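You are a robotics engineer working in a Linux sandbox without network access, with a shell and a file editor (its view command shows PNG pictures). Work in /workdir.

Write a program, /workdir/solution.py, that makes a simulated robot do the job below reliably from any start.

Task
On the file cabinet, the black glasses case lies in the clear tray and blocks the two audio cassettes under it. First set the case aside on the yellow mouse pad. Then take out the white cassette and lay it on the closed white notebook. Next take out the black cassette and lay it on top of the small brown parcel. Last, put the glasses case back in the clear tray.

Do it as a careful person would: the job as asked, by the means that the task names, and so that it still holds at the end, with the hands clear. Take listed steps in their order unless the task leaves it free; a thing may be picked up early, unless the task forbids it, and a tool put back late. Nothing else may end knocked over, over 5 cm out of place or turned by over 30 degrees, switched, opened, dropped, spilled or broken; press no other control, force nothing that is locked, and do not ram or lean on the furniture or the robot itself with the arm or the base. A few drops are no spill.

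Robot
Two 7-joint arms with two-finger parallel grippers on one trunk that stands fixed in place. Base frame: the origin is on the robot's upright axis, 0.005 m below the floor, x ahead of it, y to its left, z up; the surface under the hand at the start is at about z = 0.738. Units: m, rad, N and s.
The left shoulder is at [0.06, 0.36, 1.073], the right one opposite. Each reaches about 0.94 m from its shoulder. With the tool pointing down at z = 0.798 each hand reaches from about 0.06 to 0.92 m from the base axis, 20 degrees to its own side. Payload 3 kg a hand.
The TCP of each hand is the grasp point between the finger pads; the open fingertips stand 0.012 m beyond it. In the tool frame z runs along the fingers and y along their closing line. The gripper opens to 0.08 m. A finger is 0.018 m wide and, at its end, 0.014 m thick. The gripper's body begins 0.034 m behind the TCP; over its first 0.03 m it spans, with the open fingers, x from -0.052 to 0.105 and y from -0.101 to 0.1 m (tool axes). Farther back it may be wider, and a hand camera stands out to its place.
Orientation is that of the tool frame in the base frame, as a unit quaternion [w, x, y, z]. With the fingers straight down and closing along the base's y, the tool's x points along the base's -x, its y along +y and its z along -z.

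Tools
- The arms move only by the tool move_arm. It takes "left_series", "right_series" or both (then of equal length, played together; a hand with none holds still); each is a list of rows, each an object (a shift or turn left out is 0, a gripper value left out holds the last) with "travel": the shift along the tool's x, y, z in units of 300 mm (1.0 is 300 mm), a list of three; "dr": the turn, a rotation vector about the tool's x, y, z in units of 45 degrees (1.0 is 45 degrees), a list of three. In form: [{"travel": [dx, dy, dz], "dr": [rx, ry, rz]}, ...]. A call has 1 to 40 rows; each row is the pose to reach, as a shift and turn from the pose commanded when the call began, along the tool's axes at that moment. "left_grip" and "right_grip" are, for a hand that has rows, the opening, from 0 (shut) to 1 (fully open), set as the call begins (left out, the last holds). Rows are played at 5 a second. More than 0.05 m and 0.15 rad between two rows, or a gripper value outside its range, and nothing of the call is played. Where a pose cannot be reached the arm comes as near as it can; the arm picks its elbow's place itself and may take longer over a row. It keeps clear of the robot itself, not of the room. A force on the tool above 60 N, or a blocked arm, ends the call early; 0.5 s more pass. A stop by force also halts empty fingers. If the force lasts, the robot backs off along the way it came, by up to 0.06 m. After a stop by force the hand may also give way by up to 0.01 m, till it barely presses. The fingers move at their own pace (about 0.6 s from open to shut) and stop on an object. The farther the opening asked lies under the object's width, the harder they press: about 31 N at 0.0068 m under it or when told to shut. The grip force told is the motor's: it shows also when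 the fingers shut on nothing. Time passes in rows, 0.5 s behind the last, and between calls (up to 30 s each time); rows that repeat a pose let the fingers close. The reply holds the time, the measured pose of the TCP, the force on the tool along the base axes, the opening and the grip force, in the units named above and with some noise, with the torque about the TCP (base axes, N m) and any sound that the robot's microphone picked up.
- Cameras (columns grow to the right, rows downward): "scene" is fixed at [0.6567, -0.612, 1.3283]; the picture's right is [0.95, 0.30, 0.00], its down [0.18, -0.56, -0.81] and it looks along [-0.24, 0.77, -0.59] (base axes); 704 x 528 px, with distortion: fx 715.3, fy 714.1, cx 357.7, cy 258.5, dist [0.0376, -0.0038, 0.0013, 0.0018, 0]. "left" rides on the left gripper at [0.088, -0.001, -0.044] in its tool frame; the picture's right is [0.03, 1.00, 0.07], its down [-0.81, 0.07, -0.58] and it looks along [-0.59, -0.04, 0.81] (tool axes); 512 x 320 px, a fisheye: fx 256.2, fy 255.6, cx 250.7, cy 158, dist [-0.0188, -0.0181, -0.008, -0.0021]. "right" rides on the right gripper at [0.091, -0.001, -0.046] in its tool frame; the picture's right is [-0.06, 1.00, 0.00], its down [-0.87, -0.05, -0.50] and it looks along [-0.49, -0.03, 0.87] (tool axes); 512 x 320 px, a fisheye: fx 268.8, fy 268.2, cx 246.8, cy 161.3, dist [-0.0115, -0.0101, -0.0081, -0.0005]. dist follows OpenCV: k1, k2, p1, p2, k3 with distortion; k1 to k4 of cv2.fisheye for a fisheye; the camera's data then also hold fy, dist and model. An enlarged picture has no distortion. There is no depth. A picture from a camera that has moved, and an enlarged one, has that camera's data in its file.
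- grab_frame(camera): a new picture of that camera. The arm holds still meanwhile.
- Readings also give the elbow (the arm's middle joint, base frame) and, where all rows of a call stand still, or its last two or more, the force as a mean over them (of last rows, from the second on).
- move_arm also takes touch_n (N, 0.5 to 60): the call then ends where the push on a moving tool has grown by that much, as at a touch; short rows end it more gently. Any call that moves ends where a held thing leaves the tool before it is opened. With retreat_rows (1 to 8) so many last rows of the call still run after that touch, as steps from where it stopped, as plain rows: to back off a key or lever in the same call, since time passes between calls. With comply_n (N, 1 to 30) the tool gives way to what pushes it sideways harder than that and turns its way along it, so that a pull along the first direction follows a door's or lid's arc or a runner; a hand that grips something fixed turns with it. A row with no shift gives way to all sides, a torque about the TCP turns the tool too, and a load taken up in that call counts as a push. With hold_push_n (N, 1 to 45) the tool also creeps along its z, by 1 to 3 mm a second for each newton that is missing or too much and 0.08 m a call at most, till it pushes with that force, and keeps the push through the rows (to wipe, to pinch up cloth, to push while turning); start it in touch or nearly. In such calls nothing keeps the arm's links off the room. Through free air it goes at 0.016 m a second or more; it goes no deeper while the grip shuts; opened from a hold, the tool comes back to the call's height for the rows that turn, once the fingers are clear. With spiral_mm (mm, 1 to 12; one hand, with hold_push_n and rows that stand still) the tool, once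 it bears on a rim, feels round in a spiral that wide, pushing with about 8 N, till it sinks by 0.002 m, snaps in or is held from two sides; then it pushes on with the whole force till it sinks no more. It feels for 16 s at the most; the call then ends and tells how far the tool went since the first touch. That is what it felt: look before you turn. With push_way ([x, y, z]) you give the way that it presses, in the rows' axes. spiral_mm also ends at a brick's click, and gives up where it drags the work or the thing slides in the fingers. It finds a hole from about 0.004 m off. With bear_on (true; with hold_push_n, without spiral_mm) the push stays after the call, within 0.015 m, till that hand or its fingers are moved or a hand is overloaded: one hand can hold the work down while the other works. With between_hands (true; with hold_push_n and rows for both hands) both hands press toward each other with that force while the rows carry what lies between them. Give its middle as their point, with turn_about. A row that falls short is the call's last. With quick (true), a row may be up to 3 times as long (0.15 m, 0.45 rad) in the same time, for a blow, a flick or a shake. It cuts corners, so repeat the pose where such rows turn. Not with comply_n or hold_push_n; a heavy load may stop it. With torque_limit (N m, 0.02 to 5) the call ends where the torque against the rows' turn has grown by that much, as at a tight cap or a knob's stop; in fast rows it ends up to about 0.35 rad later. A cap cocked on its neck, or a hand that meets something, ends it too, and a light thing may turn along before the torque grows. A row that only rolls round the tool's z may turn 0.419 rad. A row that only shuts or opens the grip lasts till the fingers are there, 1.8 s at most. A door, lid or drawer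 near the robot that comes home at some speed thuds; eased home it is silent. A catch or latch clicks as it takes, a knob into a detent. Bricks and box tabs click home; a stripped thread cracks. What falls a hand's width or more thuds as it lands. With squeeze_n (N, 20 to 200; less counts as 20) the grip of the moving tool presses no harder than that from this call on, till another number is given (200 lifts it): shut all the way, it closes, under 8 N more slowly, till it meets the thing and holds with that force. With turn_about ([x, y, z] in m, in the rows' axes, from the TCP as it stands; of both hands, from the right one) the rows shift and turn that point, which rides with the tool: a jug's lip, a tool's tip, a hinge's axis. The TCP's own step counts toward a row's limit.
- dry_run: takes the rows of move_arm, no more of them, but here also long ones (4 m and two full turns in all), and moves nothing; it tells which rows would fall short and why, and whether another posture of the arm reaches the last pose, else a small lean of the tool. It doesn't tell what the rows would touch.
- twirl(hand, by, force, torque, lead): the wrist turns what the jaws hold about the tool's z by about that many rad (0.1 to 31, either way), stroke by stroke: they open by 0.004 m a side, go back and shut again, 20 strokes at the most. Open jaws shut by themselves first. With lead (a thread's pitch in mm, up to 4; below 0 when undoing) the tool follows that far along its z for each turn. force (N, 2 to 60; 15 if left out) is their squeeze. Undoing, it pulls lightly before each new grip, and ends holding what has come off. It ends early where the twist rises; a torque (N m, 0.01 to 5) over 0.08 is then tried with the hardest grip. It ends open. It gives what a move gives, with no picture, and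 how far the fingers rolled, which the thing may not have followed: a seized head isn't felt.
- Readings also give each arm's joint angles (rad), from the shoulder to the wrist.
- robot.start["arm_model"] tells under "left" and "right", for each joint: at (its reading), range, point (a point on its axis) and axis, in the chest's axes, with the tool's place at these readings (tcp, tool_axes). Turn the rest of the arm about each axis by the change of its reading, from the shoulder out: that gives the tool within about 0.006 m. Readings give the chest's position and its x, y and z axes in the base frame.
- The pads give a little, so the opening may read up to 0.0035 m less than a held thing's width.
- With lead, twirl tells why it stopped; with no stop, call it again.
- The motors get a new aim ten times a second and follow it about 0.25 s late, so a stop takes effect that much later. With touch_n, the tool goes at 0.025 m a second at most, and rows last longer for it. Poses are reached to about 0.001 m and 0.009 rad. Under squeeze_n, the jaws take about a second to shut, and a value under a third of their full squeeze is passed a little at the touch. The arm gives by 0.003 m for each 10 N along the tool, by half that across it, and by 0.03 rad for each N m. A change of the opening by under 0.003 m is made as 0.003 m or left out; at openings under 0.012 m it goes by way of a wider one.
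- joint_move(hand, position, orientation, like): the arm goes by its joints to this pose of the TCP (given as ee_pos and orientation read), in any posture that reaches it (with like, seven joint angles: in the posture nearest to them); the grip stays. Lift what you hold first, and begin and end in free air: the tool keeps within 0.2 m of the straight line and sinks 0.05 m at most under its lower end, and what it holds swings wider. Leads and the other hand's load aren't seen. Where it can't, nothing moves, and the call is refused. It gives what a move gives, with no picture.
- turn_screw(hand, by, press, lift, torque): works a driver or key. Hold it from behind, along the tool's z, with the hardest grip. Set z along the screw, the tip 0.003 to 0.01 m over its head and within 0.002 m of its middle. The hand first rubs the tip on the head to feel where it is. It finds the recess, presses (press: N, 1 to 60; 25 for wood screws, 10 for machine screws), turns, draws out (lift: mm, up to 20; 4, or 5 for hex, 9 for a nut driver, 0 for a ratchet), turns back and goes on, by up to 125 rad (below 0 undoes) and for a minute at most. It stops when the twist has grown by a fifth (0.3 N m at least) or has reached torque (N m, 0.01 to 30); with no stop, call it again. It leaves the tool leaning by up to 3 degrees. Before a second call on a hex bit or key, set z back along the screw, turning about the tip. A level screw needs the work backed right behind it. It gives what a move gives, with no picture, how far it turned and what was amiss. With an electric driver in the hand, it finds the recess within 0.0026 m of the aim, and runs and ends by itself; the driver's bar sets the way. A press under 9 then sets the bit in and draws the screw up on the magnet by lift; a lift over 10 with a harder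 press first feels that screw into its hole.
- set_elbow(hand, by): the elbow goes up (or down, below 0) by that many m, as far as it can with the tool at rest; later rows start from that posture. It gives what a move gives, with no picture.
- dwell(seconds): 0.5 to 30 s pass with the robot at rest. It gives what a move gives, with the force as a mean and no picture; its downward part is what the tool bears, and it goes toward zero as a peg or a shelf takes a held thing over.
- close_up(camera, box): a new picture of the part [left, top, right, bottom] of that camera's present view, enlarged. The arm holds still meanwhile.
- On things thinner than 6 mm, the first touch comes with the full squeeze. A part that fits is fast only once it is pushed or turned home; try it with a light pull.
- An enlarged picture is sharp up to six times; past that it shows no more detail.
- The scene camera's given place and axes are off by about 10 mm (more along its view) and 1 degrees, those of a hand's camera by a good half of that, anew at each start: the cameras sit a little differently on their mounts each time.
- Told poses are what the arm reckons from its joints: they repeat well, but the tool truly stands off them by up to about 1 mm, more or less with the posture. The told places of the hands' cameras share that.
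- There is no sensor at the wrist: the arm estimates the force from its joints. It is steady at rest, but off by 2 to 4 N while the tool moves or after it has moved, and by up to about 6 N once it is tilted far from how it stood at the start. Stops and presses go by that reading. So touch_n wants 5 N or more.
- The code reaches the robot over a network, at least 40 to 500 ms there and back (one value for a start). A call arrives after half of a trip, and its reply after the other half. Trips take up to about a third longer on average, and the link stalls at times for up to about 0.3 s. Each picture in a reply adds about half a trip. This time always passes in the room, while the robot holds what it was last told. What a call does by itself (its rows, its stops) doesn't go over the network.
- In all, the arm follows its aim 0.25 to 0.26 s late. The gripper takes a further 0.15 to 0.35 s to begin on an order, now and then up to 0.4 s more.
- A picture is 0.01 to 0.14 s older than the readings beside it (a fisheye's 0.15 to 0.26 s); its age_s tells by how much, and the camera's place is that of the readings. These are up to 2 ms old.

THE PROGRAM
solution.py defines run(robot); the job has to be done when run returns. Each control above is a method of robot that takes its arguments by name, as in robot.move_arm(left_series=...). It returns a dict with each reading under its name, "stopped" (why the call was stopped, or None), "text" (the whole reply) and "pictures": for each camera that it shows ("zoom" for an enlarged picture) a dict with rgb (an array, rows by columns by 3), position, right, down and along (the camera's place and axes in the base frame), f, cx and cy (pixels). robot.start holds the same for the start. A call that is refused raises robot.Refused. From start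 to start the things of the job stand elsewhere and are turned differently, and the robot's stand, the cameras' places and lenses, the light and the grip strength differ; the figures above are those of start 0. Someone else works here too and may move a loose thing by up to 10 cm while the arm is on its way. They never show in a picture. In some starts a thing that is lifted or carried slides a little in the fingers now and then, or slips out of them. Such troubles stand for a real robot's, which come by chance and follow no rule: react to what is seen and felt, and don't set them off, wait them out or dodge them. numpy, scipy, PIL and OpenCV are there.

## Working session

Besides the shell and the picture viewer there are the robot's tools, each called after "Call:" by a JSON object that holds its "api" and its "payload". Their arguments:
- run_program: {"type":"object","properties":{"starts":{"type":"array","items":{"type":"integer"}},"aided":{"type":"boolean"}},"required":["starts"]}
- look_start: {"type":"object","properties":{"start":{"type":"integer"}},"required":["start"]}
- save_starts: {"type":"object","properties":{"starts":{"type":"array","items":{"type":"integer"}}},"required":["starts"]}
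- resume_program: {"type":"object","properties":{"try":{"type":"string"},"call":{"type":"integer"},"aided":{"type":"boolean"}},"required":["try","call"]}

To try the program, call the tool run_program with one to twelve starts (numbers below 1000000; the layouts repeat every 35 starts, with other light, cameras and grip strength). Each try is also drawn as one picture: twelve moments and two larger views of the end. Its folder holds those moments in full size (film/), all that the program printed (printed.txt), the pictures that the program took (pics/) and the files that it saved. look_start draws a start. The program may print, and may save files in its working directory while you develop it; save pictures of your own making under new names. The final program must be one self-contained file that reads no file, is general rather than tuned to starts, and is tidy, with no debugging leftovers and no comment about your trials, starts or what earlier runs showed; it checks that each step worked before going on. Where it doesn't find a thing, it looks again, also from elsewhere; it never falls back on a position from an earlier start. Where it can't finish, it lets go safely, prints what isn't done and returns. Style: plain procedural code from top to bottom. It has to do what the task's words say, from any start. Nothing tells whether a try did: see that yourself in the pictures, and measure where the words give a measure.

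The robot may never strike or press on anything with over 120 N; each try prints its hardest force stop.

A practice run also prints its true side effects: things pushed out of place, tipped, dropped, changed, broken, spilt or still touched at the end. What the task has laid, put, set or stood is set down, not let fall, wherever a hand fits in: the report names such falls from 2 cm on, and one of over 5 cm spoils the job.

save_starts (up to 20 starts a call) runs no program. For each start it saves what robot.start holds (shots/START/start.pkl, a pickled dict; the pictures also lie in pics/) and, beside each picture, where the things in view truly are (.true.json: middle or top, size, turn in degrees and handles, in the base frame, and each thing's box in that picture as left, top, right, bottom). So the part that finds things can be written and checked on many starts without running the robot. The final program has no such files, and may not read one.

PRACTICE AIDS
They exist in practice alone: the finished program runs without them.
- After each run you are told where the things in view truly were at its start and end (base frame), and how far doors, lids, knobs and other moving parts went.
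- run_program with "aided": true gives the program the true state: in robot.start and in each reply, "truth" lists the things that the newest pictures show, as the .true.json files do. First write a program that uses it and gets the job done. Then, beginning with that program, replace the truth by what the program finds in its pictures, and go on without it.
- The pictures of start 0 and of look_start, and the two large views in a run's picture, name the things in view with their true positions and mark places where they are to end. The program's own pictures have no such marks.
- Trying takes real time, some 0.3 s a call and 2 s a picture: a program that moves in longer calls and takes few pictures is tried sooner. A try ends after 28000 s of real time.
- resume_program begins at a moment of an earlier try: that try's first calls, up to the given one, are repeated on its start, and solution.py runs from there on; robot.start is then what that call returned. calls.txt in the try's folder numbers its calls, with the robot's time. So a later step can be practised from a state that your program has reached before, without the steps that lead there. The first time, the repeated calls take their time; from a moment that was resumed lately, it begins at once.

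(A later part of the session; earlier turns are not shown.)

```bash
cd /workdir/dev && sed -n 420,800p main.py
```

```text
def stroke(start, end, count=12):
    return np.array([np.linspace(start, end, count + 2)[1:-1], np.full(count, (end - start) / abs(end - start))])


def cassette_face(name):
    """The edges on a cassette's face: window, stripe, hubs, and head guard or label."""
    edges = [ring(0.06, 0.0154, 0.0077, light=False), stroke(-0.045 + 0.0131j, 0.045 + 0.0131j)]
    edges += [ring(0.013, 0.013, 0.0065, centre=x) for x in (-0.021, 0.021)]
    edges = [edge[:, np.abs(edge[0].imag - 0.0075) > 0.002] for edge in edges]
    if name == "white":
        edges += [stroke(-0.035 - 0.031j, -0.03 - 0.0176j, 5), stroke(-0.03 - 0.0176j, 0.03 - 0.0176j, 20),
                  stroke(0.03 - 0.0176j, 0.035 - 0.031j, 5)]
    else:
        edges += [ring(0.091, 0.0414, centre=0.0065j)]
    return np.hstack(edges)


def case_silhouette(size, eye):
    """The rim of the case, a superellipsoid with a bowed strap, as it is seen from the eye."""
    half = size / 2
    toward = unit(eye / half)
    first = unit(np.cross(toward, [0.01, 1, 0.02]))
    around = np.linspace(0, 2 * np.pi, 64, endpoint=False)[:, None]
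    outward = np.cos(around) * first + np.sin(around) * np.cross(toward, first)
    angle, step = np.full_like(around, 1.3), 0.65
    for _ in range(9):
        ray = np.cos(angle) * toward + np.sin(angle) * outward
        girth = np.linalg.norm(ray[:, 1:], 2.9, axis=1, keepdims=True)
        points = half * ray / (np.abs(ray[:, :1]) ** 3.7 + girth**3.7) ** (1 / 3.7)
        normals = np.sign(ray) * np.hstack([np.abs(ray[:, :1]) ** 2.7, girth**0.8 * np.abs(ray[:, 1:]) ** 1.9]) / half
        angle, step = angle + step * np.sign(((eye - points) * normals).sum(1, keepdims=True)), step / 2
    along = points[:, 0]
    strap = spatial(along - 1j * (half[1] + STRAP - 4.3 * along**2), 0) + 0.001 * unit(normals)
    outside = (((strap - points) * normals).sum(1) > 0) & (np.abs(along) < 0.055)
    points[outside] = strap[outside]
    return points, unit(np.cross(eye - points, normals))


def outline(name, size, pose, picture):
    """Points and tangents, in the base frame, of the edges that a thing shows to a camera."""
    eye = apply(np.linalg.inv(pose), picture.pose[:3, 3])
    length, width, height = size
    if name == "case":
        points, tangents = case_silhouette(size, eye)
        return apply(pose, points), tangents @ pose[:3, :3].T
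    if name in CASSETTES:
        points, tangents = cassette_face(name)
    elif name == "tray":
        points, tangents = np.hstack([ring(length, width, 0.025),
                                      ring(length - 0.015, width - 0.013, 0.02, light=False)])
    elif name == "parcel":
        points, tangents = np.hstack([ring(length, width), ring(0.71 * length, 0.6 * width, light=False)])
    else:
        points, tangents = ring(length, width, count=20)
    level = height / 2
    if name in ("pad", "parcel", "black back"):
        side_shows = (((complex(*eye[:2]) - points) / tangents).imag < 0) & ((points / tangents).imag < 0)
        level = np.where(side_shows, -level, level)
    return apply(pose, spatial(points, level)), spatial(tangents, 0) @ pose[:3, :3].T


# ---------------------------------------------------------------- matching outlines to pictures

def find_edges(name, picture, points, tangents, reach):
    """The picture's edges within reach (m) of an outline: their planes through the camera, and their contrast."""
    pixels = project(picture, points)
    ahead = unit(project(picture, points + 1e-4 * tangents) - pixels)
    across = ahead[:, ::-1] * [-1, 1]
    reach = np.clip(reach * picture.focal / np.linalg.norm(points.mean(0) - picture.pose[:3, 3]), 2, 40)
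    steps = np.arange(-reach - 3, reach + 3, 0.5)
    line = pixels[:, None] + steps[:, None] * across[:, None]
    profile = np.mean([sample(picture.rgb, line + k * ahead[:, None]) for k in (-1.5, 0, 1.5)], axis=0) @ TINT[name]
    if name == "tray":  # the clear rim is lighter than a dark ground, and darker than a white one
        profile = -np.abs(profile - np.percentile(profile[:, len(steps) // 2], 75))
    fall = -2 * ndimage.gaussian_filter1d(profile, 2, axis=1, order=1)
    best = np.argmax((fall * np.exp(-0.5 * (steps / reach) ** 2))[:, 4:-4], axis=1) + 4
    before, peak, after = (fall[np.arange(len(best)), best + k] for k in (-1, 0, 1))
    shift = steps[best] + 0.5 * np.clip(0.5 * (after - before) / np.maximum(2 * peak - before - after, 1e-6), -1, 1)
    found = pixels + shift[:, None] * across - picture.centre
    planes = np.column_stack([across, -(found * across).sum(1) / picture.focal])
    return unit(planes) @ picture.pose[:3, :3].T, peak


def fit(name, thing, pictures, reaches, slack):
    """Fit a thing's outline to the pictures' edges, in one round for each reach.

    Returns the thing, with the share of its outline that the edges support, and the camera's correction.
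    """
    stretch = np.eye(3, 2) if name == "notebook" else np.array([[name not in CASSETTES + BACKS, 0]] * 3)
    pose, size, total = thing.pose, thing.size, np.zeros_like(slack)
    for reach in reaches:
        slopes, gaps, hits = [], [], []
        for picture in pictures:
            picture = altered(picture, pose=picture.pose @ small_move(total[8:] @ picture.motions))
            points, tangents = outline(name, size, pose, picture)
            planes, contrast = find_edges(name, picture, points, tangents, reach)
            rays, axes = points - picture.pose[:3, 3], picture.pose[:3, :3]
            arms, normals = (points - pose[:3, 3]) @ pose[:3, :3], planes @ pose[:3, :3]
            slope = np.hstack([normals, np.cross(arms, normals), arms * normals @ stretch,
                               np.hstack([-planes @ axes, np.cross(planes, rays) @ axes]) @ picture.motions.T])
            blur = (0.0004 + np.linalg.norm(rays, axis=1) * (0.001 + 0.3 / picture.focal))[:, None]
            gap = (planes * rays / blur).sum(1)
            seen = in_sight(picture, points) & (facing(name, pose, picture) > 0.15)
            clear = contrast > MIN_CONTRAST[name]
            slopes.append((slope * slack / blur)[seen & clear])
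            gaps.append(gap[seen & clear])
            hits.append((clear * np.exp(-gap**2 / 8))[seen])
        slopes, gaps, hits = np.vstack(slopes), np.concatenate(gaps), np.concatenate(hits)
        step, used = np.zeros_like(slack), total / np.maximum(slack, 1e-9)
        for tolerance in (8, 4, 2, 1, 1):
            weighted = slopes.T * 0.1 / (1 + ((gaps + slopes @ step) / tolerance) ** 2)
            step = -np.linalg.solve(weighted @ slopes + np.eye(len(slack)), weighted @ gaps + used)
        step *= slack
        total += step
        pose = pose @ small_move(step[:6])
        if stretch.any():
            size = np.clip(size * (1 + stretch @ step[6:8]), *np.outer((0.91, 1.09), SIZE[name]))
    support = hits.sum() / max(len(hits), 0.7 * len(points))
    return SimpleNamespace(pose=pose, size=size, support=support), total[8:]


def candidates(name, guess, picture, radius):
    """The poses, in the plane of a guess and near it, at which a thing's outline matches the picture best."""
    cell = 0.0015 if name in CASSETTES else 0.003
    count = fft.next_fast_len(int(2 * (radius + 0.7 * guess.size[0]) / cell))
    line = (np.arange(count) - count // 2) * cell
    grid = line + 1j * line[:, None]
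    plane = apply(guess.pose, spatial(grid, 0))
    view = altered(picture, pose=np.linalg.inv(guess.pose) @ picture.pose)
    eye = view.pose[:3, 3]
    image = cv2.GaussianBlur(picture.rgb @ TINT[name], (0, 0), 0.4 * cell * picture.focal / np.linalg.norm(eye))
    along_y, along_x = np.gradient(cv2.GaussianBlur(sample(image, project(picture, plane)), (0, 0), 0.8))
    slope = (along_x + 1j * along_y) * cv2.resize(in_sight(picture, plane[2::4, 2::4]).astype(float), (count, count))
    spectrum = fft.fft2(ndimage.gaussian_filter(slope / (np.abs(slope) + MIN_CONTRAST[name]), 0.8))
    best, best_yaw = np.full(grid.shape, -1.0), np.zeros(grid.shape)
    for yaw in np.radians(np.arange(0, 360, 8) if name in CARRIED else np.arange(0, 180, 4)):
        points, tangents = outline(name, guess.size, frame(yaw=yaw), view)
        flat = eye + (points - eye) * eye[2] / (eye[2] - points[:, 2:])
        columns, rows = (np.round(flat[:, :2] / cell).astype(int) % count).T
        pattern = np.zeros(grid.shape, complex)
        np.add.at(pattern, (rows, columns), (1j * tangents[:, 0] - tangents[:, 1]) / len(points))
        score = fft.ifft2(spectrum * fft.fft2(pattern).conj()).real
        best, best_yaw = np.maximum(best, score), np.where(score > best, yaw, best_yaw)
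    best[np.abs(grid) > radius] = -1
    poses = []
    for _ in range(4):
        peak = np.unravel_index(np.argmax(best), best.shape)
        poses.append(guess.pose @ frame(spatial(grid[peak], 0), best_yaw[peak]))
        best[np.abs(grid - grid[peak]) < 0.012] = -1
    return poses


def brightness(picture, pose, points):
    return sample(picture.rgb, project(picture, apply(pose, points))).sum(-1) + 10


def strap_contrast(case, picture, side):
    """How clearly a thin dark band runs along one side of the case."""
    along, out = np.meshgrid(np.linspace(-0.02, 0.02, 15), case.size[1] / 2 + np.arange(0, 0.018, 0.0005))
    profile = np.log(brightness(picture, case.pose, spatial(along + 1j * side * out, 0)))
    return np.median((ndimage.grey_closing(profile, (15, 1)) - profile)[10:24].max(0))


def is_false_match(name, thing, pictures):
    """Whether a match lies inside the cabinet, or is the other cassette, a label or the writing pad under the tray."""
    if thing.pose[2, 3] - np.linalg.norm(thing.pose[2, :3] * thing.size / 2) < world.top - 0.007:
        return True
    picture = max(pictures, key=lambda view: in_sight(view, thing.pose[:3, 3]) * facing(name, thing.pose, view))
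    if name in BACKS:
        spots = np.linspace(-0.04, 0.04, 40) + 1j * np.linspace(-0.022, 0.022, 20)[:, None]
        dark, light = np.percentile(brightness(picture, thing.pose, spatial(spots, thing.size[2] / 2)), (5, 95))
        return dark < 0.75 * light
    if name in CASSETTES:
        spots = np.array([[-0.043 - 0.025j, 0.043 - 0.025j], [-0.038, 0.038]])
        shell, label = brightness(picture, thing.pose, spatial(spots, thing.size[2] / 2)).mean(1)
        return (shell > 0.6 * label) != (name == "white")
    return name == "notebook" and np.linalg.norm((thing.pose - world.things["tray"].pose)[:2, 3]) < 0.1


def detect(name, guess, pictures, radius):
    """The best fit of a thing within the radius of a guess at it."""
    coarse = 0.003 if name in CASSETTES else 0.008
    slack = FLAT if name in PLACES else LOOSE
    fits = [fit(name, guess, pictures, FINE, slack)[0]]
    for picture in (view for view in pictures if facing(name, guess.pose, view) > 0.15):
        for pose in [guess.pose] + candidates(name, guess, picture, radius):
            thing = fit(name, altered(guess, pose=pose), [picture], [coarse, coarse / 2], slack)[0]
            fits.append(fit(name, thing, pictures, [coarse] + FINE, slack)[0])
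    fits = [thing for thing in fits if not is_false_match(name, thing, pictures)]
    if not fits:
        return altered(guess, support=0)
    best = best_fit(fits)
    if name == "case":
        turn = strap_contrast(best, pictures[0], 1) > strap_contrast(best, pictures[0], -1) + 0.2
    else:
        turn = name not in CASSETTES and best.pose[:3, 0] @ guess.pose[:3, 0] < 0
    return fit(name, altered(best, pose=best.pose @ frame(yaw=np.pi * turn)), pictures, FINE, slack)[0]


def raised_points(pictures):
    """Points of whatever stands up from the cabinet, by matching pictures taken side by side."""
    main = pictures[0]
    eye, shape = main.pose[:3, 3], main.rgb.shape[:2]
    pixels = np.dstack(np.meshgrid(np.arange(shape[1]), np.arange(shape[0])))
    rays = np.dstack([(pixels - main.centre) / main.focal, np.ones(shape)]) @ main.pose[:3, :3].T
    details = [cv2.GaussianBlur(picture.rgb, (0, 0), 0.7) - cv2.GaussianBlur(picture.rgb, (0, 0), 2)
               for picture in pictures]
    depths = 1 / np.linspace(1 / 2.0, 1 / 0.3, 110)
    costs = np.empty((len(depths), *shape), np.float32)
    for index, depth in enumerate(depths):
        misfit = sum(cv2.absdiff(sample(detail, project(picture, eye + depth * rays)), details[0])
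                     for picture, detail in zip(pictures[1:], details[1:]))
        costs[index] = cv2.blur(cv2.cvtColor(misfit, cv2.COLOR_RGB2GRAY), (5, 5))
    best, lowest = costs.argmin(0), costs.min(0)
    for index, cost in enumerate(costs):
        cost[np.abs(best - index) <= 3] = np.inf
    points = (eye + depths[best][..., None] * rays)[(costs.min(0) > 1.4 * lowest + 0.5) & (best < len(depths) - 1)]
    points = points[(points[:, 2] > world.top + 0.025) & (np.linalg.norm(points - WORK_MIDDLE, axis=1) < 0.7)]
    points = points[in_sight(main, points)]
    for radius, area in ((0.015, 1e-4), (0.05, 4e-4)):  # stray matches have little surface round them
        neighbours = cKDTree(points).query_ball_point(points, radius, return_length=True)
        points = points[neighbours * (np.linalg.norm(points - eye, axis=1) / main.focal) ** 2 > area]
    return points


# ---------------------------------------------------------------- finding things

def recognise(name, pictures, radius):
    """Update a thing's pose from the pictures. Returns whether they show it."""
    known = world.things[name]
    hiding = [thing_balls(other, thing.pose) for other, thing in world.things.items()
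              if other in CARRIED and other != name and thing.support]
    pictures = [altered(picture, balls=np.vstack([picture.balls, *hiding])) for picture in pictures]
    fallen = [frame([*known.pose[:2, 3], world.top + known.size[2] / 2 + level], angles(known.pose)[0], pitch, roll)
              for level, pitch, roll in LIES if name in CARRIED]
    for look in (name, name + " back") if name in CASSETTES else (name,):
        thing = altered(known, support=0)
        for pose in [known.pose] + fallen:
            if thing.support < MIN_SUPPORT[look] + 0.1:
                thing = best_fit([thing, detect(look, altered(known, pose=pose), pictures, radius)])
        if thing.support > MIN_SUPPORT[look]:
            world.things[name] = thing
            return True
    return False


def look_at(name):
    """Look at a thing with both hands from where they are. Returns whether it was seen."""
    centre = world.things[name].pose[:3, 3]
    near, far = sorted(HANDS, key=lambda hand: np.linalg.norm(tcp(hand)[:3, 3] - centre))
    return recognise(name, [take_picture(near, centre, 0.14), take_picture(far, centre, 0.21)], 0.13)


def locate(name):
    """Find a thing: where it was last seen, else from other sides, else anywhere on the cabinet."""
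    if look_at(name):
        return
    centre = world.things[name].pose[:3, 3]
    hands = sorted(HANDS, key=lambda hand: np.linalg.norm(SHOULDER[hand] - centre))
    areas = ((centre, 0.2, 0.28), (WORK_MIDDLE, 0.45, 0.48))
    for (spot, radius, distance), hand, turn in product(areas, hands, (-1, 1)):
        pictures = pictures_round(hand, spot, radius, ((0, -0.25, distance), (turn, 0, distance)))
        if pictures and recognise(name, pictures, radius + np.linalg.norm((spot - centre)[:2])):
            return
    raise Setback(f"the {LABEL[name]} is nowhere to be seen")


def clutter_seen_by(hand):
    """Points that cover, with a margin, what else stands on the cabinet."""
    park(OTHER[hand])
    pictures = []
    inward = -np.sign(SHOULDER[hand][1]) * watch_pose(hand)[:3, 1]
    for offset in (0.16 * inward, 0.08 * (inward + UP), 0.08 * inward, np.zeros(3)):
        travel(hand, frame(offset) @ watch_pose(hand))
        pictures.append(take_picture(hand, WORK_MIDDLE + 0.08 * UP, 0.45))
    points = raised_points(pictures[2:] + pictures[:2])
    for thing in world.things.values():
        if thing.support:
            beyond = np.abs(apply(np.linalg.inv(thing.pose), points)) - thing.size / 2
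            points = points[np.any(beyond > [0.05, 0.05, 0.025], axis=1)]
    cells = np.unique(np.round(points / 0.01), axis=0)[:, None] + list(product((-1, 0, 1), repeat=3))
    return 0.01 * np.unique(cells.reshape(-1, 3), axis=0)


def survey():
    for hand in HANDS:
        world.clutter[hand] = clutter_seen_by(hand)


def calibrate(hand):
    """Find how a hand's camera truly sits, and the cabinet's height, from views all round the mouse pad."""
    for turn in (None, 0, -0.8, 0.8):
        overview = ([take_picture(hand, WORK_MIDDLE, 0.5)] if turn is None
                    else pictures_round(hand, WORK_MIDDLE, 0.5, [(turn, -0.2, 0.5)]))
        if not overview or not recognise("pad", overview, 0.45):
            continue
        pictures = overview + pictures_round(hand, world.things["pad"].pose[:3, 3], 0.135, ROUND_VIEWS)
        pad, change = fit("pad", world.things["pad"], pictures, [0.03, 0.03, 0.015, 0.008] + FINE, WITH_CAMERA)
        if len(pictures) >= 5 and pad.support > 0.8:
            world.correction[hand] += change
            world.things["pad"], world.top = pad, pad.pose[2, 3] - pad.size[2] / 2
            park(hand)
            return
    raise Setback(f"the {hand} camera could not be set up on the mouse pad")


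def expect(name, position, base):
    """Note where to look first for a thing that has not been seen yet."""
    size = np.array(SIZE[name])
    world.things[name] = SimpleNamespace(pose=frame([*position[:2], base + size[2] / 2]), size=size, support=0)


def explore():
    """Raise the hands, set up their cameras and find the things."""
    for hand in HANDS:
        above = raised(tcp(hand), max(0, 1.12 - tcp(hand)[2, 3]))
        follow(hand, between(tcp(hand), above) + between(above, watch_pose(hand)))
    survey()
    expect("pad", WORK_MIDDLE, world.top)
    for hand in HANDS:
        calibrate(hand)
    overview = [take_picture(hand, WORK_MIDDLE, 0.42) for hand in HANDS]
    for name, level in (("case", 0.03), ("tray", 0.004), ("notebook", 0), ("parcel", 0)):
        expect(name, world.things["case"].pose[:3, 3] if name == "tray" else WORK_MIDDLE, world.top + level)
        if name == "tray" or not recognise(name, overview, 0.45):
            locate(name)
    world.first_seen = {place: world.things[place].pose for place in PLACES}
    for name, level in (("white", SIZE["black"][2]), ("black", 0)):
        expect(name, world.things["tray"].pose[:3, 3], surface("tray")[2, 3] + level)


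# ---------------------------------------------------------------- planning

def surface(place):
    """The middle of the face on which things are laid."""
    thing = world.things[place]
    return raised(thing.pose, TRAY_FLOOR - thing.size[2] / 2 if place == "tray" else thing.size[2] / 2)


def rests_on(name, place):
    thing = world.things[name]
    pose = np.linalg.inv(surface(place)) @ thing.pose
    return (np.linalg.norm(pose[:2, 3]) < world.things[place].size[1] / 4
            and abs(pose[2, 3] - thing.size[2] / 2) < 0.009 and abs(pose[2, 0]) < 0.12)


def pose_cost(hand, pose, tree):
    """How awkward a pose is: near the end of the reach, near other things or with the wrist wound up."""
    spare = spare_reach(hand, pose)
    room = clearance(tree, np.vstack([arm_balls(hand, pose), arm_balls(hand, raised(pose, 0.05))])) if spare > 0 else -1
    if room < -0.012:
        return np.inf
    winding = 1 + wrist(hand, pose)[1] @ pose[:3, 0]
    return 30 * max(0, 0.015 - spare) + 2 * max(0, 1 - room / 0.015) ** 2 + 0.2 * winding


def best_lay(hand, name, grasp, place, tree):
    """The cost and the tool's pose of the best way to lay a thing in the middle of a place."""
    aside = STRAP / 2 if name == "case" else 0
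    options = []
    for turn in (0, np.pi) if name == "case" else np.radians(np.arange(0, 360, 15)):
        pose = surface(place) @ frame(yaw=turn) @ frame([0, aside, world.things[name].size[2] / 2]) @ grasp
        options.append((pose_cost(hand, pose, tree) + 0.2 * (abs(np.sin(2 * turn)) + abs(np.sin(turn))), pose))
    return cheapest(options)


def breadth(name):
    return world.things[name].size[1] + (STRAP if name == "case" else 0)


def grips(name, lying, tree, margin):
    """Cost, hand and grasp, cheapest first, of the grips across a thing's width that leave the fingers a margin."""
    options = []
    for turn, lean, shift in product((0, np.pi), LEANS, (-0.03, -0.015, 0, 0.01, 0.02, 0.03)):
        if name == "case":
            if lean > 0 and shift < 0.09 * lean:  # the camera would come down on it
                continue
            middle = (0, -STRAP / 2, 0.002)
        else:
            middle = (0, 0, TIP * np.cos(lean) + 0.007 * abs(np.sin(lean)) - 0.0025)
        grasp = frame(middle, turn) @ tool_pose([-shift, 0, 0], 0, lean)
```

```bash
cd /workdir/dev && sed -n 800,1200p main.py
```

```text
        grasp = frame(middle, turn) @ tool_pose([-shift, 0, 0], 0, lean)
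        pose = lying @ grasp
        balls = np.vstack([finger_balls(pose, breadth(name) + extra) for extra in (0.003, -0.02)])
        room = clearance(tree, balls + [*max(0, margin) * lying[:3, 2], 0])
        if room > margin:
            cost = (1.5 * (abs(lean) + np.arccos(min(1, -pose[2, 2]))) + 1000 * shift**2 + 10 * abs(shift)
                    + 200 * max(0, 0.003 - room) + sum(not differ(pose, failed) for failed in world.failed_grips))
            options += [(cost + pose_cost(hand, pose, tree), hand, grasp) for hand in HANDS]
    return sorted((option for option in options if option[0] < np.inf), key=lambda option: option[0])


def choose_plan(name, place, margin):
    """The hand and grasp with which to take a thing, and whether to the place or to a stopover."""
    tree = obstacles(name)
    targets = {place: 0}
    if STOPOVER[name] != place and not rests_on(name, STOPOVER[name]):
        targets[STOPOVER[name]] = 1.5
    best, plan = np.inf, None
    lying = world.things[name].pose
    for (cost, hand, grasp), (target, detour) in product(grips(name, lying, tree, margin), targets.items()):
        if cost + detour < best:
            cost += detour + best_lay(hand, name, grasp, target, tree)[0]
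            if cost < best:
                best = cost
                plan = SimpleNamespace(name=name, hand=hand, grasp=grasp, origin=lying @ grasp, target=target)
    return plan


def intrusion(name, lying, points):
    """How far the points reach into a thing from its sides."""
    half = world.things[name].size / 2
    local = np.abs(apply(np.linalg.inv(raised(lying, 0.002)), points))
    return np.min(half[:2] - local[local[:, 2] < half[2], :2], axis=1).max(initial=0)


def lies_over(places, pose):
    """Whether a pose is well within the area that the places span."""
    hull = ConvexHull(np.vstack([apply(world.things[place].pose, CORNERS * world.things[place].size)[:, :2]
                                 for place in places]))
    return np.all(hull.equations @ [*pose[:2, 3], 1] < -0.02)


def on_edge(name):
    return name in CASSETTES and abs(world.things[name].pose[2, 1]) > 0.6


def shoved(place):
    """How far a place is from where it was first seen."""
    return np.linalg.norm((world.things[place].pose - world.first_seen[place])[:2, 3])


def best_touch(name, way, tree):
    """The cost, hand, tool poses and opening with which to slide a thing along a way.

    The fingertips drag it by its top or, where it leans on its edge, push it by its end.
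    """
    thing = world.things[name]
    spot = apply(thing.pose, [0, 0, thing.size[2] / 2])
    if on_edge(name):
        spot -= (thing.size[0] / 2 + 0.035) * unit((way[-1] - way[0])[:3, 3]) + 0.012 * UP
    options = []
    for hand, quarter, lean in product(HANDS, range(4), LEANS):
        touch = tool_pose(spot + TIP * UP, angles(way[0])[0] + quarter * np.pi / 2, lean)
        poses = [pose @ np.linalg.inv(way[0]) @ touch for pose in way]
        spread = 0.066 if quarter % 2 and not on_edge(name) else 0.012
        room = min(0, clearance(tree, np.vstack([finger_balls(pose, spread) for pose in poses])))
        cost = abs(lean) + 10 * abs(touch[:3, 1] @ thing.pose[:3, 2]) - 30 * spread - 500 * room
        options.append((cost + max(pose_cost(hand, pose, tree) for pose in poses), hand, poses, spread))
    return cheapest(options)


def way_out(name, tree):
    """The level poses through which to slide a thing so that it can be gripped, or comes to lie flat."""
    thing, tray = world.things[name], world.things["tray"]
    middle, normal = thing.pose[:3, 3], thing.pose[:3, 2]
    rise = np.abs(thing.pose[2, :2]) @ thing.size[:2] / 2
    level = frame(middle + rise * UP, angles(thing.pose)[0])
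    if on_edge(name):  # lengthwise, till its middle is past the prop
        props = cKDTree(tree.data[tree.data[:, 2] > middle[2], :2])
        ends = [level @ frame([shift, 0, 0]) for shift in sorted(np.linspace(-0.15, 0.15, 31), key=abs)]
        ends = [end for room, end in product((0.05, 0.035), ends)
                if props.query(end[:2, 3])[0] > room and lies_over(PLACES, end)]
        return [level, ends[0]] if ends else []
    if normal[2] < 0.94:  # downhill, off whatever it leans on
        return [level, raised(level, 0.035, unit(normal * [1, 1, 0]))]
    if lies_over(["tray"], level):  # a twist between the walls centres it, even where the tray slides along
        opposed = tray.pose[:3, 0] @ level[:3, 0] < 0
        centred = raised(tray.pose, (level - tray.pose)[2, 3]) @ frame(yaw=np.pi * opposed)
        twist = (tray.size[1] - TRAY_TAPER - breadth(name)) / thing.size[0]
        return [level, centred @ frame(yaw=np.copysign(twist, centred[:3, 1] @ level[:3, 0])), centred]
    near = tree.data[np.abs(tree.data[:, 2] - middle[2]) < rise + thing.size[2]]
    moves = [(10 * length + 0.8 * abs(turn), length * np.exp(1j * heading), turn) for length, heading, turn
             in product(np.geomspace(0.008, 0.15, 12), np.radians(np.arange(0, 360, 15)), (0, -0.5, 0.5, -1, 1))]
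    away = level[:3, 1] * np.sign(level[:3, 1] @ (middle - tray.pose[:3, 3]))
    best, way = np.inf, [level, raised(level, 0.02, away)] if shoved("notebook") < 0.025 else []
    for effort, shift, turn in sorted(moves, key=lambda move: move[0]):
        if effort >= best:
            break
        end = level @ frame(spatial(shift, 0), turn)
        end = end if lies_over(["notebook"], end) else raised(end, -2 * rise)
        if intrusion(name, end, near) > 0.002:
            continue
        poses = [level @ frame(spatial(share * shift, 0), share * turn) for share in np.linspace(0, 1, 8)]
        push = max(intrusion(name, pose, near) for pose in poses)
        if push < 0.015 and lies_over(PLACES, end):
            for cost, _, _ in grips(name, end, tree, 0.004)[:1]:
                cost += effort + 100 * push
                if cost < best and best_touch(name, poses, tree)[0] < np.inf:
                    best, way = cost, poses
    return way


# ---------------------------------------------------------------- handling

def nudge(name):
    """Slide a thing out of a tight spot. Returns whether there was a way."""
    thing, tree = world.things[name], obstacles(name)
    way = way_out(name, tree)
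    if not way:
        return False
    cost, hand, poses, spread = best_touch(name, way, tree)
    if cost == np.inf:
        return False
    park(OTHER[hand])
    travel(hand, raised(poses[0], 0.06))
    set_grip(hand, spread)
    if on_edge(name):
        if not feel(hand, poses[0]):
            feel(hand, poses[-1])
    elif feel(hand, raised(poses[0], -0.01)) and abs(sunk := (tcp(hand) - poses[0])[2, 3]) < 0.008:
        play(hand, [raised(pose, sunk) for pose in through(poses, 0.002)], hold_push_n=6)
    glide(hand, raised(tcp(hand), 0.08))
    set_grip(hand, OPEN)
    thing.pose = way[-1] @ np.linalg.inv(way[0]) @ thing.pose
    return True


def tip_over(name, place):
    """Pinch a cassette that stands on its edge, and lean it on its back where there is room. Returns whether it can."""
    thing, tree = world.things[name], obstacles(name)
    if not on_edge(name):
        return False
    side = np.sign(thing.pose[2, 1])
    leaning = frame([0, -side * 0.01, thing.size[1] / 2], roll=side * np.pi / 3)
    options = []
    for hand, turn, lean, shift in product(HANDS, (0, np.pi), LEANS, (-0.038, -0.02, 0, 0.02, 0.038)):
        grasp = frame([shift, side * thing.size[1] / 2, 0], roll=-side * np.pi / 2) @ tool_pose(np.zeros(3), turn, lean)
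        pose = thing.pose @ grasp
        cost = pose_cost(hand, pose, tree) if clearance(tree, finger_balls(pose, 0.02)) > 0.004 else np.inf
        for target, yaw in product((place, "tray"), (0, np.pi)):
            goal = surface(target) @ frame(yaw=yaw) @ leaning @ grasp
            options.append((cost + abs(lean) + 10 * abs(shift) + pose_cost(hand, goal, tree), hand, grasp, goal))
    cost, hand, grasp, goal = cheapest(options)
    if cost == np.inf:
        return False
    pose = thing.pose @ grasp
    park(OTHER[hand])
    travel(hand, raised(pose, -0.05, pose[:3, 2]))
    set_grip(hand, 0.028)
    feel(hand, pose)
    set_grip(hand, 0)
    if abs(opening(hand) - thing.size[2]) > 0.004:
        set_grip(hand, 0.028)
        raise Setback(f"the fingers missed the edge of the {LABEL[name]}")
    world.held = SimpleNamespace(name=name, hand=hand, grasp=grasp, origin=pose)
    travel(hand, raised(goal, 0.04))
    feel(hand, raised(goal, -0.012))
    world.held = None
    set_grip(hand, 0.04)
    glide(hand, raised(tcp(hand), -0.06, tcp(hand)[:3, 2]))
    set_grip(hand, OPEN)
    return True


def pick_up(plan):
    """Look at the thing from just above it and grip it, unless it has been moved. Returns whether it is held."""
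    name, hand = plan.name, plan.hand
    planned = world.things[name].pose
    park(OTHER[hand])
    travel(hand, raised(plan.origin, 0.08, planned[:3, 2]))
    if not look_at(name) or differ(planned, world.things[name].pose):
        return False
    thing = world.things[name]
    pose, normal = thing.pose @ plan.grasp, thing.pose[:3, 2]
    set_grip(hand, breadth(name) + 0.007)
    glide(hand, raised(pose, 0.04, normal))
    feel(hand, raised(pose, 0.005, normal))
    set_grip(hand, breadth(name) + 0.003)  # the tray's walls slope inward
    feel(hand, pose)
    if (tcp(hand) - pose)[:3, 3] @ normal < 0.004:
        set_grip(hand, 0)
        if thing.size[1] - 0.008 < opening(hand) < breadth(name) + 0.004:
            world.held = altered(plan, grasp=np.linalg.inv(thing.pose) @ tcp(hand))
            return True
        set_grip(hand, opening(hand) + 0.01)
    raise Setback(f"the fingers did not get round the {LABEL[name]}")


def still_holding():
    set_grip(world.held.hand, 0)
    return opening(world.held.hand) > 0.006


def aim():
    """See how the thing sits in the fingers now. Returns the tool's pose that lays it on its target."""
    held = world.held
    hand, name, thing = held.hand, held.name, world.things[held.name]
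    pictures = [take_picture(side, thing.pose[:3, 3], 0.1) for side in (hand, OTHER[hand])]
    guesses = [altered(thing, pose=thing.pose @ frame([slide, 0, 0], 0, pitch))
               for slide, pitch in product((0, -0.007, 0.007), (0, -0.15, 0.15))]
    seen = best_fit(fit(name, guess, pictures, [0.006, 0.004] + FINE, GRIPPED)[0] for guess in guesses)
    pose = seen.pose if seen.support > 0.65 else thing.pose
    yaw, pitch, _ = angles(pose)
    tree = obstacles(name)
    for share in (1, 0.5, 0):  # level it as far as the arm's reach allows
        grasp = np.linalg.inv(frame(pose[:3, 3], yaw, share * pitch)) @ tcp(hand)
        cost, goal = best_lay(hand, name, grasp, held.target, tree)
        if cost < np.inf:
            held.grasp = grasp
            return goal
    return lay_pose()


def lay_pose():
    held = world.held
    cost, goal = best_lay(held.hand, held.name, held.grasp, held.target, obstacles(held.name))
    if cost == np.inf:
        raise Setback(f"the {LABEL[held.target]} is out of reach with this grip")
    return goal


def release():
    """Open just enough to clear the thing, the case's strap included, and lift the hand off."""
    hand, name = world.held.hand, world.held.name
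    width = opening(hand)
    overhang = breadth(name) - 0.002 - width
    world.held = None
    if name == "case" and overhang > 0.004:  # the strap lies over a finger: back out from under it
        set_grip(hand, width + 0.006)
        feel(hand, raised(tcp(hand), -0.008))
        set_grip(hand, width + overhang + 0.005)
        glide(hand, raised(tcp(hand), overhang / 2, -world.things[name].pose[:3, 1]))
    else:
        set_grip(hand, width + 0.01)
    glide(hand, raised(tcp(hand), 0.08))


def target_stays():
    """Whether the target is still where it was. In doubt, look from higher up, where less of it is hidden."""
    hand, target = world.held.hand, world.held.target
    planned = world.things[target]
    if not look_at(target) or differ(planned.pose, world.things[target].pose):
        world.things[target] = planned
        travel(hand, raised(tcp(hand), 0.1))
        if not look_at(target):
            raise Setback(f"the {LABEL[target]} is not where it was")
        if differ(planned.pose, world.things[target].pose):
            return False
    world.things[target] = planned  # that was seen with nothing in the way
    return True


def put_down():
    """Carry the held thing over its target, check that this is still there, and set it down by touch."""
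    hand, name, target = world.held.hand, world.held.name, world.held.target
    hover = 0.052 if target == "tray" else 0.03
    for _ in range(4):
        travel(hand, raised(lay_pose(), hover))
        if not target_stays():
            continue
        goal = aim()
        glide(hand, raised(goal, hover - 0.008))
        if still_holding() and feel(hand, raised(goal, -0.012)) and tcp(hand)[2, 3] < goal[2, 3] + 0.012:
            release()
            return
        if not still_holding():
            raise Setback(f"the {LABEL[name]} slipped out")
    raise Setback(f"the {LABEL[name]} does not come down on the {LABEL[target]}")


def back_off():
    """Put back what is still held, and lift the hands clear."""
    if world.held and still_holding():
        hand = world.held.hand
        with suppress(Setback):
            travel(hand, raised(world.held.origin, 0.055))
        feel(hand, raised(tcp(hand), world.top - tcp(hand)[2, 3]))
        release()
    world.held = None
    for hand in HANDS:
        if tcp(hand)[2, 3] < world.top + 0.13:
            play(hand, between(tcp(hand), raised(tcp(hand), world.top + 0.14 - tcp(hand)[2, 3]), 0.015))
        set_grip(hand, OPEN)
        lift_elbow(hand)


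def transfer(name, place):
    """Move a thing to a place, and look again after each try till it is seen to rest there."""
    survey()
    world.failed_grips = []
    laid = False
    for _ in range(16):
        locate(name)
        park(*HANDS)
        locate(place)
        if laid and rests_on(name, place):
            return
        for other in PLACES:
            if other != place:
                look_at(other)
        laid, plan = False, choose_plan(name, place, 0.004 * len(world.failed_grips) - 0.001)
        try:
            if not plan:
                if tip_over(name, place) or (shoved("tray") < 0.03 and nudge(name)):
                    world.failed_grips = []
                    continue
                survey()
                plan = choose_plan(name, place, -0.005)
                if not plan:
                    break
            if pick_up(plan):
                put_down()
                laid = True
        except Setback as setback:
            print(f"Trying the {LABEL[name]} again: {setback}")
            world.failed_grips += [plan.origin] if plan else []
            back_off()
    if not rests_on(name, place):
        raise Setback(f"the {LABEL[name]} could not be brought to the {LABEL[place]}")


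def with_retry(action, *arguments):
    """Do something; if it fails, clear the hands and do it once more."""
    try:
        action(*arguments)
    except Setback as setback:
        print(f"Beginning the step again: {setback}")
        back_off()
        action(*arguments)


def run(robot):
    world.robot, world.reading, world.held = robot, robot.start, None
    world.things, world.top = {}, WORK_MIDDLE[2]
    world.clutter = {hand: np.zeros((0, 3)) for hand in HANDS}
    world.correction = {hand: np.zeros(13) for hand in HANDS}
    world.mount = {hand: np.linalg.inv(tcp(hand)) @ camera_pose(robot.start["pictures"][hand]) for hand in HANDS}
    undone = list(STEPS)
    try:
        with_retry(explore)
        for name, place in STEPS:
            with_retry(transfer, name, place)
            undone.remove((name, place))
        for name, place in STEPS[1:]:
            undone = [(name, place)]
            locate(name)
            locate(place)
            if not rests_on(name, place):
                transfer(name, place)
        print("Done: the cassettes lie on the notebook and the parcel, and the glasses case is back in the tray.")
    except (Setback, robot.Refused) as setback:
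        print(f"Stopped: {setback}.")
        print("Not done:", "; ".join(f"{LABEL[name]} to the {LABEL[place]}" for name, place in undone))
    with suppress(Setback, robot.Refused):
        back_off()
        park(*HANDS)
```

```bash
cd /workdir/dev && cat wrap.py && echo ------- && cat drop.py && echo ------- && cat x4.py && echo ------ && cat lg.py && echo ----- && cat tv.py && echo ---- && cat fd.py && echo ---- && cat s2.sh sum.sh ed.py
```

```text
# ======== development wrapper
import pickle, time, builtins, traceback
_LOG, _PICS, _TXT = [], [], []
def _say(*a):
    _TXT.append('%6.1f ' % world.reading['t'] + ' '.join(str(x) for x in a))
def _p(pose): return '(%.4f %.4f %.4f | %.1f %.1f %.1f)' % (*pose[:3, 3], *np.degrees(angles(pose)))
def _wrap(name):
    def deco(f):
        orig = globals()[name]
        globals()[name] = lambda *a, **k: f(orig, *a, **k)
    return deco
_NAMES = {'case': 'glasses case', 'pad': 'mouse pad', 'notebook': 'notebook', 'parcel': 'small parcel', 'tray': 'clear tray', 'white': 'audio cassette', 'black': 'audio cassette'}
def _err(name, pose):
    T = [t for t in _R.truth if t['name'] == _NAMES[name]]
    if not T: return ''
    t = min(T, key=lambda t: np.linalg.norm(pose[:3, 3] - t['centre']))
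    return 'ERR %s yaw %.0f tilt %s' % (((pose[:3, 3] - t['centre']) @ pose[:3, :3] * 1000).round().astype(int), (np.degrees(angles(pose)[0]) - t['yaw'] + 45) % 90 - 45, t.get('tilt'))
class _Robot:
    def __init__(s, r): s.r, s.start, s.Refused, s.truth, s.n = r, r.start, r.Refused, [], 0
    def move_arm(s, **k):
        s.n += 1; r = s.r.move_arm(**k)
        extra = [l for l in r['text'].split('chest axes')[-1].split('\n')[1:] if l.strip()]
        if (r['stopped'] and 'touch_n' not in k) or any('ound' in l for l in extra): _say('  STOP call', s.n, (r['stopped'] or '')[:70], [l for l in extra if 'ound' in l])
        return r
    def set_elbow(s, **k):
        s.n += 1; r = s.r.set_elbow(**k); q = r[k['hand'] + '_joint angles']
        if abs(q[2]) > 0.5 or r['stopped']: _say('  elbow', q[:3], r['stopped'])
        return r
    def close_up(s, **k):
        s.n += 1; r = s.r.close_up(**k)
        new = r.get('truth') or []
        s.truth = new + [t for t in s.truth if t['name'] not in {u['name'] for u in new}]
        return r
def _things(): return {n: (t.pose.copy(), t.size.copy(), t.support) for n, t in world.things.items()}
@_wrap('take_picture')
def _(o, hand, *a):
    p = o(hand, *a); p.id = len(_PICS); _PICS.append({**vars(p), 'rgb': cv2.imencode('.jpg', p.rgb.astype(np.uint8), [1, 97])[1], 'hand': hand}); return p
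@_wrap('recognise')
def _(o, name, pictures, radius):
    before = _things(); ok = o(name, pictures, radius); t = world.things[name]
    _LOG.append(dict(kind='recognise', name=name, pics=[p.id for p in pictures], radius=radius, before=before, after=_things(), ok=ok, top=world.top, truth=_R.truth))
    d = np.linalg.norm((before[name][0] - t.pose)[:3, 3])
    _say('  see#%d' % (len(_LOG) - 1), name, '%.2f' % t.support if ok else 'FAILED', _p(t.pose), 'L %.3f' % t.size[0], 'MOVED %.3f' % d if d > 0.01 and before[name][2] else '', _err(name, t.pose))
    return ok
@_wrap('raised_points')
def _(o, pictures):
    X = o(pictures); _LOG.append(dict(kind='survey', pics=[p.id for p in pictures], points=X.astype(np.float32), top=world.top, things=_things(), truth=_R.truth)); return X
@_wrap('fit')
def _(o, name, thing, pictures, reaches, slack):
    r = o(name, thing, pictures, reaches, slack)
    if slack is WITH_CAMERA: _say('calib', len(pictures), '%.3f' % r[0].support, _p(small_move(r[1][:6])), (r[1][6:] * 1000).round(1), _err(name, r[0].pose))
    _R.fits.append(r[0]); del _R.fits[:-9]
    return r
@_wrap('choose_plan')
def _(o, name, place, leeway):
    t0 = time.process_time(); p = o(name, place, leeway)
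    _LOG.append(dict(kind='plan', name=name, place=place, things=_things(), clutter=dict(world.clutter), top=world.top, correction=world.correction, arm_model=world.robot.start['arm_model'], mount=world.mount, reading={k: v for k, v in world.reading.items() if k not in ('pictures', 'truth')}))
    if p:
        tree = obstacles(name); G = world.things[name].pose @ p.grasp; c, Q = best_lay(p.hand, name, p.grasp, p.target, tree)
        _say('PLAN#%d' % (len(_LOG) - 1), name, p.target, p.hand, 'call', _R.n, _p(p.grasp @ DOWN), 'cost %.2f %.2f' % (pose_cost(p.hand, G, tree), c), 'room %.3f %.3f' % (clearance(tree, arm_balls(p.hand, G)), clearance(tree, arm_balls(p.hand, Q))), 'finger %.4f' % clearance(tree, finger_balls(G, breadth(name) + 0.003)), '%.1fs' % (time.process_time() - t0))
    else: _say('PLAN#%d NONE' % (len(_LOG) - 1), name, 'call', _R.n)
    return p
@_wrap('way_out')
def _(o, name, tree):
    t0 = time.process_time(); r = o(name, tree); _say('NUDGE', len(r), r and _p(np.linalg.inv(r[0]) @ r[-1]), '%.1fs' % (time.process_time() - t0)); return r
@_wrap('tip_over')
def _(o, *a):
    r = o(*a)
    if r: _say('NUDGE tipped over')
    return r
@_wrap('feel')
def _(o, hand, goal, *a, **k):
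    r = o(hand, goal, *a, **k); _say('  feel', ((tcp(hand) - goal)[:3, 3] * 1000).round(1), (world.reading['stopped'] or ':').split(':')[1][:16]); return r
@_wrap('pick_up')
def _(o, plan):
    r = o(plan)
    if r: _say('  grip %.4f of %.4f force' % (opening(plan.hand), world.things[plan.name].size[1]), world.reading[plan.hand + '_grip_force'], 'call', _R.n)
    return r
@_wrap('aim')
def _(o):
    h = world.held; was = world.things[h.name].pose.copy(); before = _things(); r = o(); b = max(_R.fits, key=lambda f: f.support)
    _LOG.append(dict(kind='aim', name=h.name, pics=[len(_PICS) - 2, len(_PICS) - 1], before=before, after={h.name: (b.pose, b.size, b.support)}, top=world.top))
    _say('  aim#%d %.2f' % (len(_LOG) - 1, b.support), _p(np.linalg.inv(was) @ b.pose), 'w %.4f' % opening(h.hand), _err(h.name, b.pose)); return r
@_wrap('follow')
def _(o, hand, poses):
    if len(poses) > 6:
        tree = obstacles(world.held and world.held.name)
        room = clearance(tree, np.vstack([arm_balls(hand, p) for p in poses]))
        if room < 0.008: _say('  tight %.3f' % room)
        if world.held: _say('  carry height %.3f' % (max((p @ np.linalg.inv(world.held.grasp))[2, 3] for p in poses) - world.things[world.held.name].size[2] / 2 - world.top))
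    try: return o(hand, poses)
    except Setback as e:
        if 'fell short' in str(e): _say('STOP short', len(poses), _p(tcp(hand) @ DOWN), _p(poses[-1] @ DOWN), world.reading[hand + '_joint angles'], repr(world.reading['text'].split('left_ee_pos')[0]), repr(world.reading['text'].split('chest axes')[-1][50:]))
        raise
def print(*a):
    _say('PRINT', *a)
    if not str(a[0]).startswith('Trying'): builtins.print(*a)
@_wrap('run')
def _(o, robot):
    global _R
    _R = _Robot(robot); _R.fits = []
    try:
        if 'RESUME' in globals():
            e = pickle.load(open('/workdir/runs/%s/log.pkl' % RESUME[0], 'rb'))[0][RESUME[1]]
            _R.start = {'arm_model': e.get('arm_model') or pickle.load(open('/workdir/shots/0/start.pkl', 'rb'))['arm_model'], **robot.start, 'pictures': {h: robot.grab_frame(camera=h)['pictures'][h] for h in HANDS}}
            world.robot, world.reading, world.held, world.top, world.clutter, world.failed_grips = _R, _R.start, None, e['top'], e['clutter'], []
            world.things = {n: SimpleNamespace(pose=p, size=s, support=u) for n, (p, s, u) in e['things'].items()}
            world.mount = {h: np.linalg.inv(tcp(h)) @ camera_pose(_R.start['pictures'][h]) for h in HANDS}
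            if 'correction' in e: world.correction = e['correction']
            else:
                C = [[float(x) for x in l.split('(')[1].split(')')[0].replace('|', '').split()] for l in open('/workdir/runs/%s/trace.txt' % RESUME[0]) if 'calib' in l]
                world.correction = {h: frame(c[:3], *np.radians(c[3:])) for h, c in zip(HANDS, C)}
            world.correction = {h: np.r_[c[:3, 3], angles(c)[::-1], [0] * 7] if c.ndim == 2 else c for h, c in world.correction.items()}; world.first_seen = {p: world.things[p].pose for p in PLACES}
            experiment()
        else: o(_R)
    except Exception: _say(traceback.format_exc()); print('CRASH', traceback.format_exc()[-100:])
    finally:
        _say('cpu', time.process_time())
        open('trace.txt', 'w').write('\n'.join(_TXT) + '\n'); pickle.dump((_LOG, _PICS), open('log.pkl', 'wb'))
-------

# ======== practice harness: lets things fall on purpose
_DROPS = {('case', 'pad'): 1, ('white', 'notebook'): 1, ('black', 'parcel'): 2, ('case', 'tray'): 1}
_D = SimpleNamespace(rng=None)
@_wrap('transfer')
def _(o, name, place):
    if _D.rng is None: _D.rng = np.random.default_rng(int(abs(world.robot.start['right_ee_pos'][0]) * 1e4) + SEED)
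    _D.step, _D.first = (name, place), world.things[name].pose.copy(); return o(name, place)
@_wrap('put_down')
def _(o):
    h = world.held
    if _DROPS[_D.step] > 0:
        _DROPS[_D.step] -= 1
        a, b = _D.first[:3, 3], surface(_D.step[1])[:3, 3]; way = (b - a) * [1, 1, 0]; tree = obstacles(h.name)
        for k in range(30):
            at = a + _D.rng.uniform(*{'pad': (0.1, 0.5), 'notebook': (0.1, 0.5), 'parcel': (0.6, 0.8) if _DROPS[_D.step] else (0.1, 0.5), 'tray': (0.5, 0.95)}[_D.step[1]]) * way
            at[2] = world.top + world.things[h.name].size[2] / 2 + {'case': 0.06, 'white': 0.069, 'black': 0.085}[h.name]
            G = frame(at, _D.rng.uniform(-0.5, 0.5)) @ frame(-world.things[h.name].pose[:3, 3]) @ tcp(h.hand)
            G = G if k or _D.rng.uniform() < 0.6 else frame(at - world.things[h.name].pose[:3, 3]) @ tcp(h.hand)
            G = frame(at, angles(G @ np.linalg.inv(h.grasp))[0]) @ h.grasp
            if pose_cost(h.hand, G, tree) < 1: break
        else: return o()
        d = unit(way) * 0.02; travel(h.hand, frame(-d) @ G); world.held = None
        play(h.hand, [G, frame(d) @ G], **{h.hand + '_grip': 1.0}); world.things[h.name].pose = G @ np.linalg.inv(h.grasp)
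        _say('DROP', h.name, 'call', _R.n); raise Setback('dropped on purpose')
    return o()
-------
def experiment():
    transfer('white','notebook'); transfer('black','parcel')
------
import pickle,glob,sys,time
sys.path.insert(0,'/workdir/dev')
from mont import mont
exec(open('/workdir/dev/main.py').read())
np.set_printoptions(precision=1,suppress=True,linewidth=170)
def load(d):
    L,P=pickle.load(open(d+'/log.pkl','rb'))
    return L,(lambda i: SimpleNamespace(**{'motions':np.eye(13,6),**P[i],'rgb':cv2.imdecode(P[i]['rgb'],1).astype(np.float32)}))
def setw(things,top):
    world.things={n:SimpleNamespace(pose=p.copy(),size=s.copy(),support=u) for n,(p,s,u) in things.items()}; world.top=top
def bgr(p): return p.rgb[...,::-1].astype(np.uint8).copy()
def draw(p,name,t,im=None,col=(0,255,0)):
    im=bgr(p) if im is None else im; X=outline(name,t.size,t.pose,p)[0]
    for u,s in zip(project(p,X),in_sight(p,X)): cv2.circle(im,tuple(np.clip(u,-999,999).round().astype(int)),1,col if s else (0,0,255),-1)
    return im
def T(v): return SimpleNamespace(pose=v[0],size=v[1],support=v[2])
def P_(pose): return '(%.4f %.4f %.4f | %.1f %.1f %.1f)' % (*pose[:3, 3], *np.degrees(angles(pose)))
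-----
from rr import *
def top(n,r):
    im=np.full((500,500,3),255,np.uint8); c=world.things[n].pose; M=np.linalg.inv(frame(c[:3,3],angles(c)[0]))
    px=lambda P:(250+apply(M,P)[...,:2]*[1,-1]*1250).astype(np.int32)
    for k,col in (('tray',(255,0,0)),('notebook',(0,160,0)),('parcel',(0,100,200)),('pad',(0,220,220)),('case',(0,0,0)),('white',(150,150,150)),('black',(60,60,60))):
        if world.things[k].support and k!=n:
            for p in px(thing_points(k)): cv2.circle(im,tuple(map(int,p)),1,col,-1)
    for p in px(np.vstack(list(world.clutter.values()))): cv2.circle(im,tuple(map(int,p)),1,(255,0,255),-1)
    box=np.array([[1,1,0],[1,-1,0],[-1,-1,0],[-1,1,0]])*world.things[n].size/2
    cv2.polylines(im,[px(apply(c,box))],True,(0,0,0),2)
    for q in r[1:]: cv2.polylines(im,[px(apply(q,box))],True,(0,0,255),1)
    return im
ims=[]
for a in sys.argv[1:]:
    d,ks=a.split(':'); L,pic=load('/workdir/runs/'+d)
    for k in ks.split(','):
        e=L[int(k)]; t0=time.time()
        setw(e['things'],e['top']); world.clutter=e['clutter']; world.reading=e['reading']; world.failed_grips=[]; world.first_seen={p:world.things[p].pose for p in PLACES}; world.held=None; n=e['name']
        p=choose_plan(n,e['place'],-0.001); r=way_out(n,obstacles(n))
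        print(d,k,n,P_(world.things[n].pose),'top %.4f'%world.top,'plan' if p else 'none',len(r),r and P_(np.linalg.inv(r[0])@r[-1]),'%.1fs'%(time.time()-t0))
        im=top(n,r); cv2.putText(im,d[4:]+'#'+k,(5,20),0,0.6,(0,0,0),2); ims.append(im)
while len(ims)%3: ims.append(ims[0]*0)
cv2.imwrite('/workdir/tmp/a.png',np.vstack([np.hstack(ims[i:i+3]) for i in range(0,len(ims),3)]))
----
from rr import *
od=detect; best={}
def detect(name,*a):
    t=od(name,*a); best[name]=max(best.get(name,0),t.support); return t
ims=[];lab=[]
for d in sorted(sum((glob.glob('/workdir/runs/'+a) for a in sys.argv[1:]),[])):
    L,pic=load(d); n=0
    for k,e in enumerate(L):
        if e['kind']=='recognise' and e['name'] in CASSETTES and not e['ok'] and e['radius']<0.3 and n<3:
            n+=1; best.clear(); t0=time.time(); setw(e['before'],e['top']); P=[pic(i) for i in e['pics']]; ok=recognise(e['name'],P,e['radius']); t=world.things[e['name']]
            print(d[-11:],k,e['name'],ok,{a:round(float(b),2) for a,b in best.items()},P_(t.pose),err(e['name'],t.pose,e['truth']),'%.0fs'%(time.time()-t0))
            ims.append(draw(P[0],e['name']+' back',t)); lab.append(d[-11:].replace('start','')+'#%d'%k)
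mont(ims,6,'/workdir/tmp/a.png',lab,0.55)
----
#!/bin/bash
grep -E "DROP|NUDGE|STOP|PRINT [^D]|FAILED|MOVED|PLAN|Error" /workdir/runs/$1/trace.txt | grep -vE "see#3 |on purpose" | sed -E 's/^ *[0-9.]+ +//; s/ +/ /g; s/L 0\.[0-9]+ //; s/PRINT Trying the.*again: (the fingers did not get round.*)?/RETRY /; s/stopped in row//; s/ERR.*//; s/[0-9.]+s$//; s/(0\.[0-9]{3})[0-9]/\1/g; s/cost \S+ \S+//; s/([ (-])0\./\1./g' | cut -c1-110
#!/bin/bash
for d in /workdir/runs/$1*; do echo "== ${d##*/} plans $(grep -c PLAN $d/trace.txt)"; grep -E "DROP|NUDGE|STOP|PRINT [^D]|FAILED|MOVED|tight|NONE|Error|elbow" $d/trace.txt | grep -vE "see#3 |on purpose" | sed -E 's/ +/ /g; s/L 0\.[0-9]+ //; s/PRINT Trying the//; s/stopped in row//' | cut -c1-125 | head -${2:-30}; done
def edit(*pairs,f='/workdir/dev/main.py'):
    s=open(f).read()
    for a,b in zip(pairs[::2],pairs[1::2]):
        assert s.count(a)==1,(s.count(a),a)
        s=s.replace(a,b)
    open(f,'w').write(s)
```

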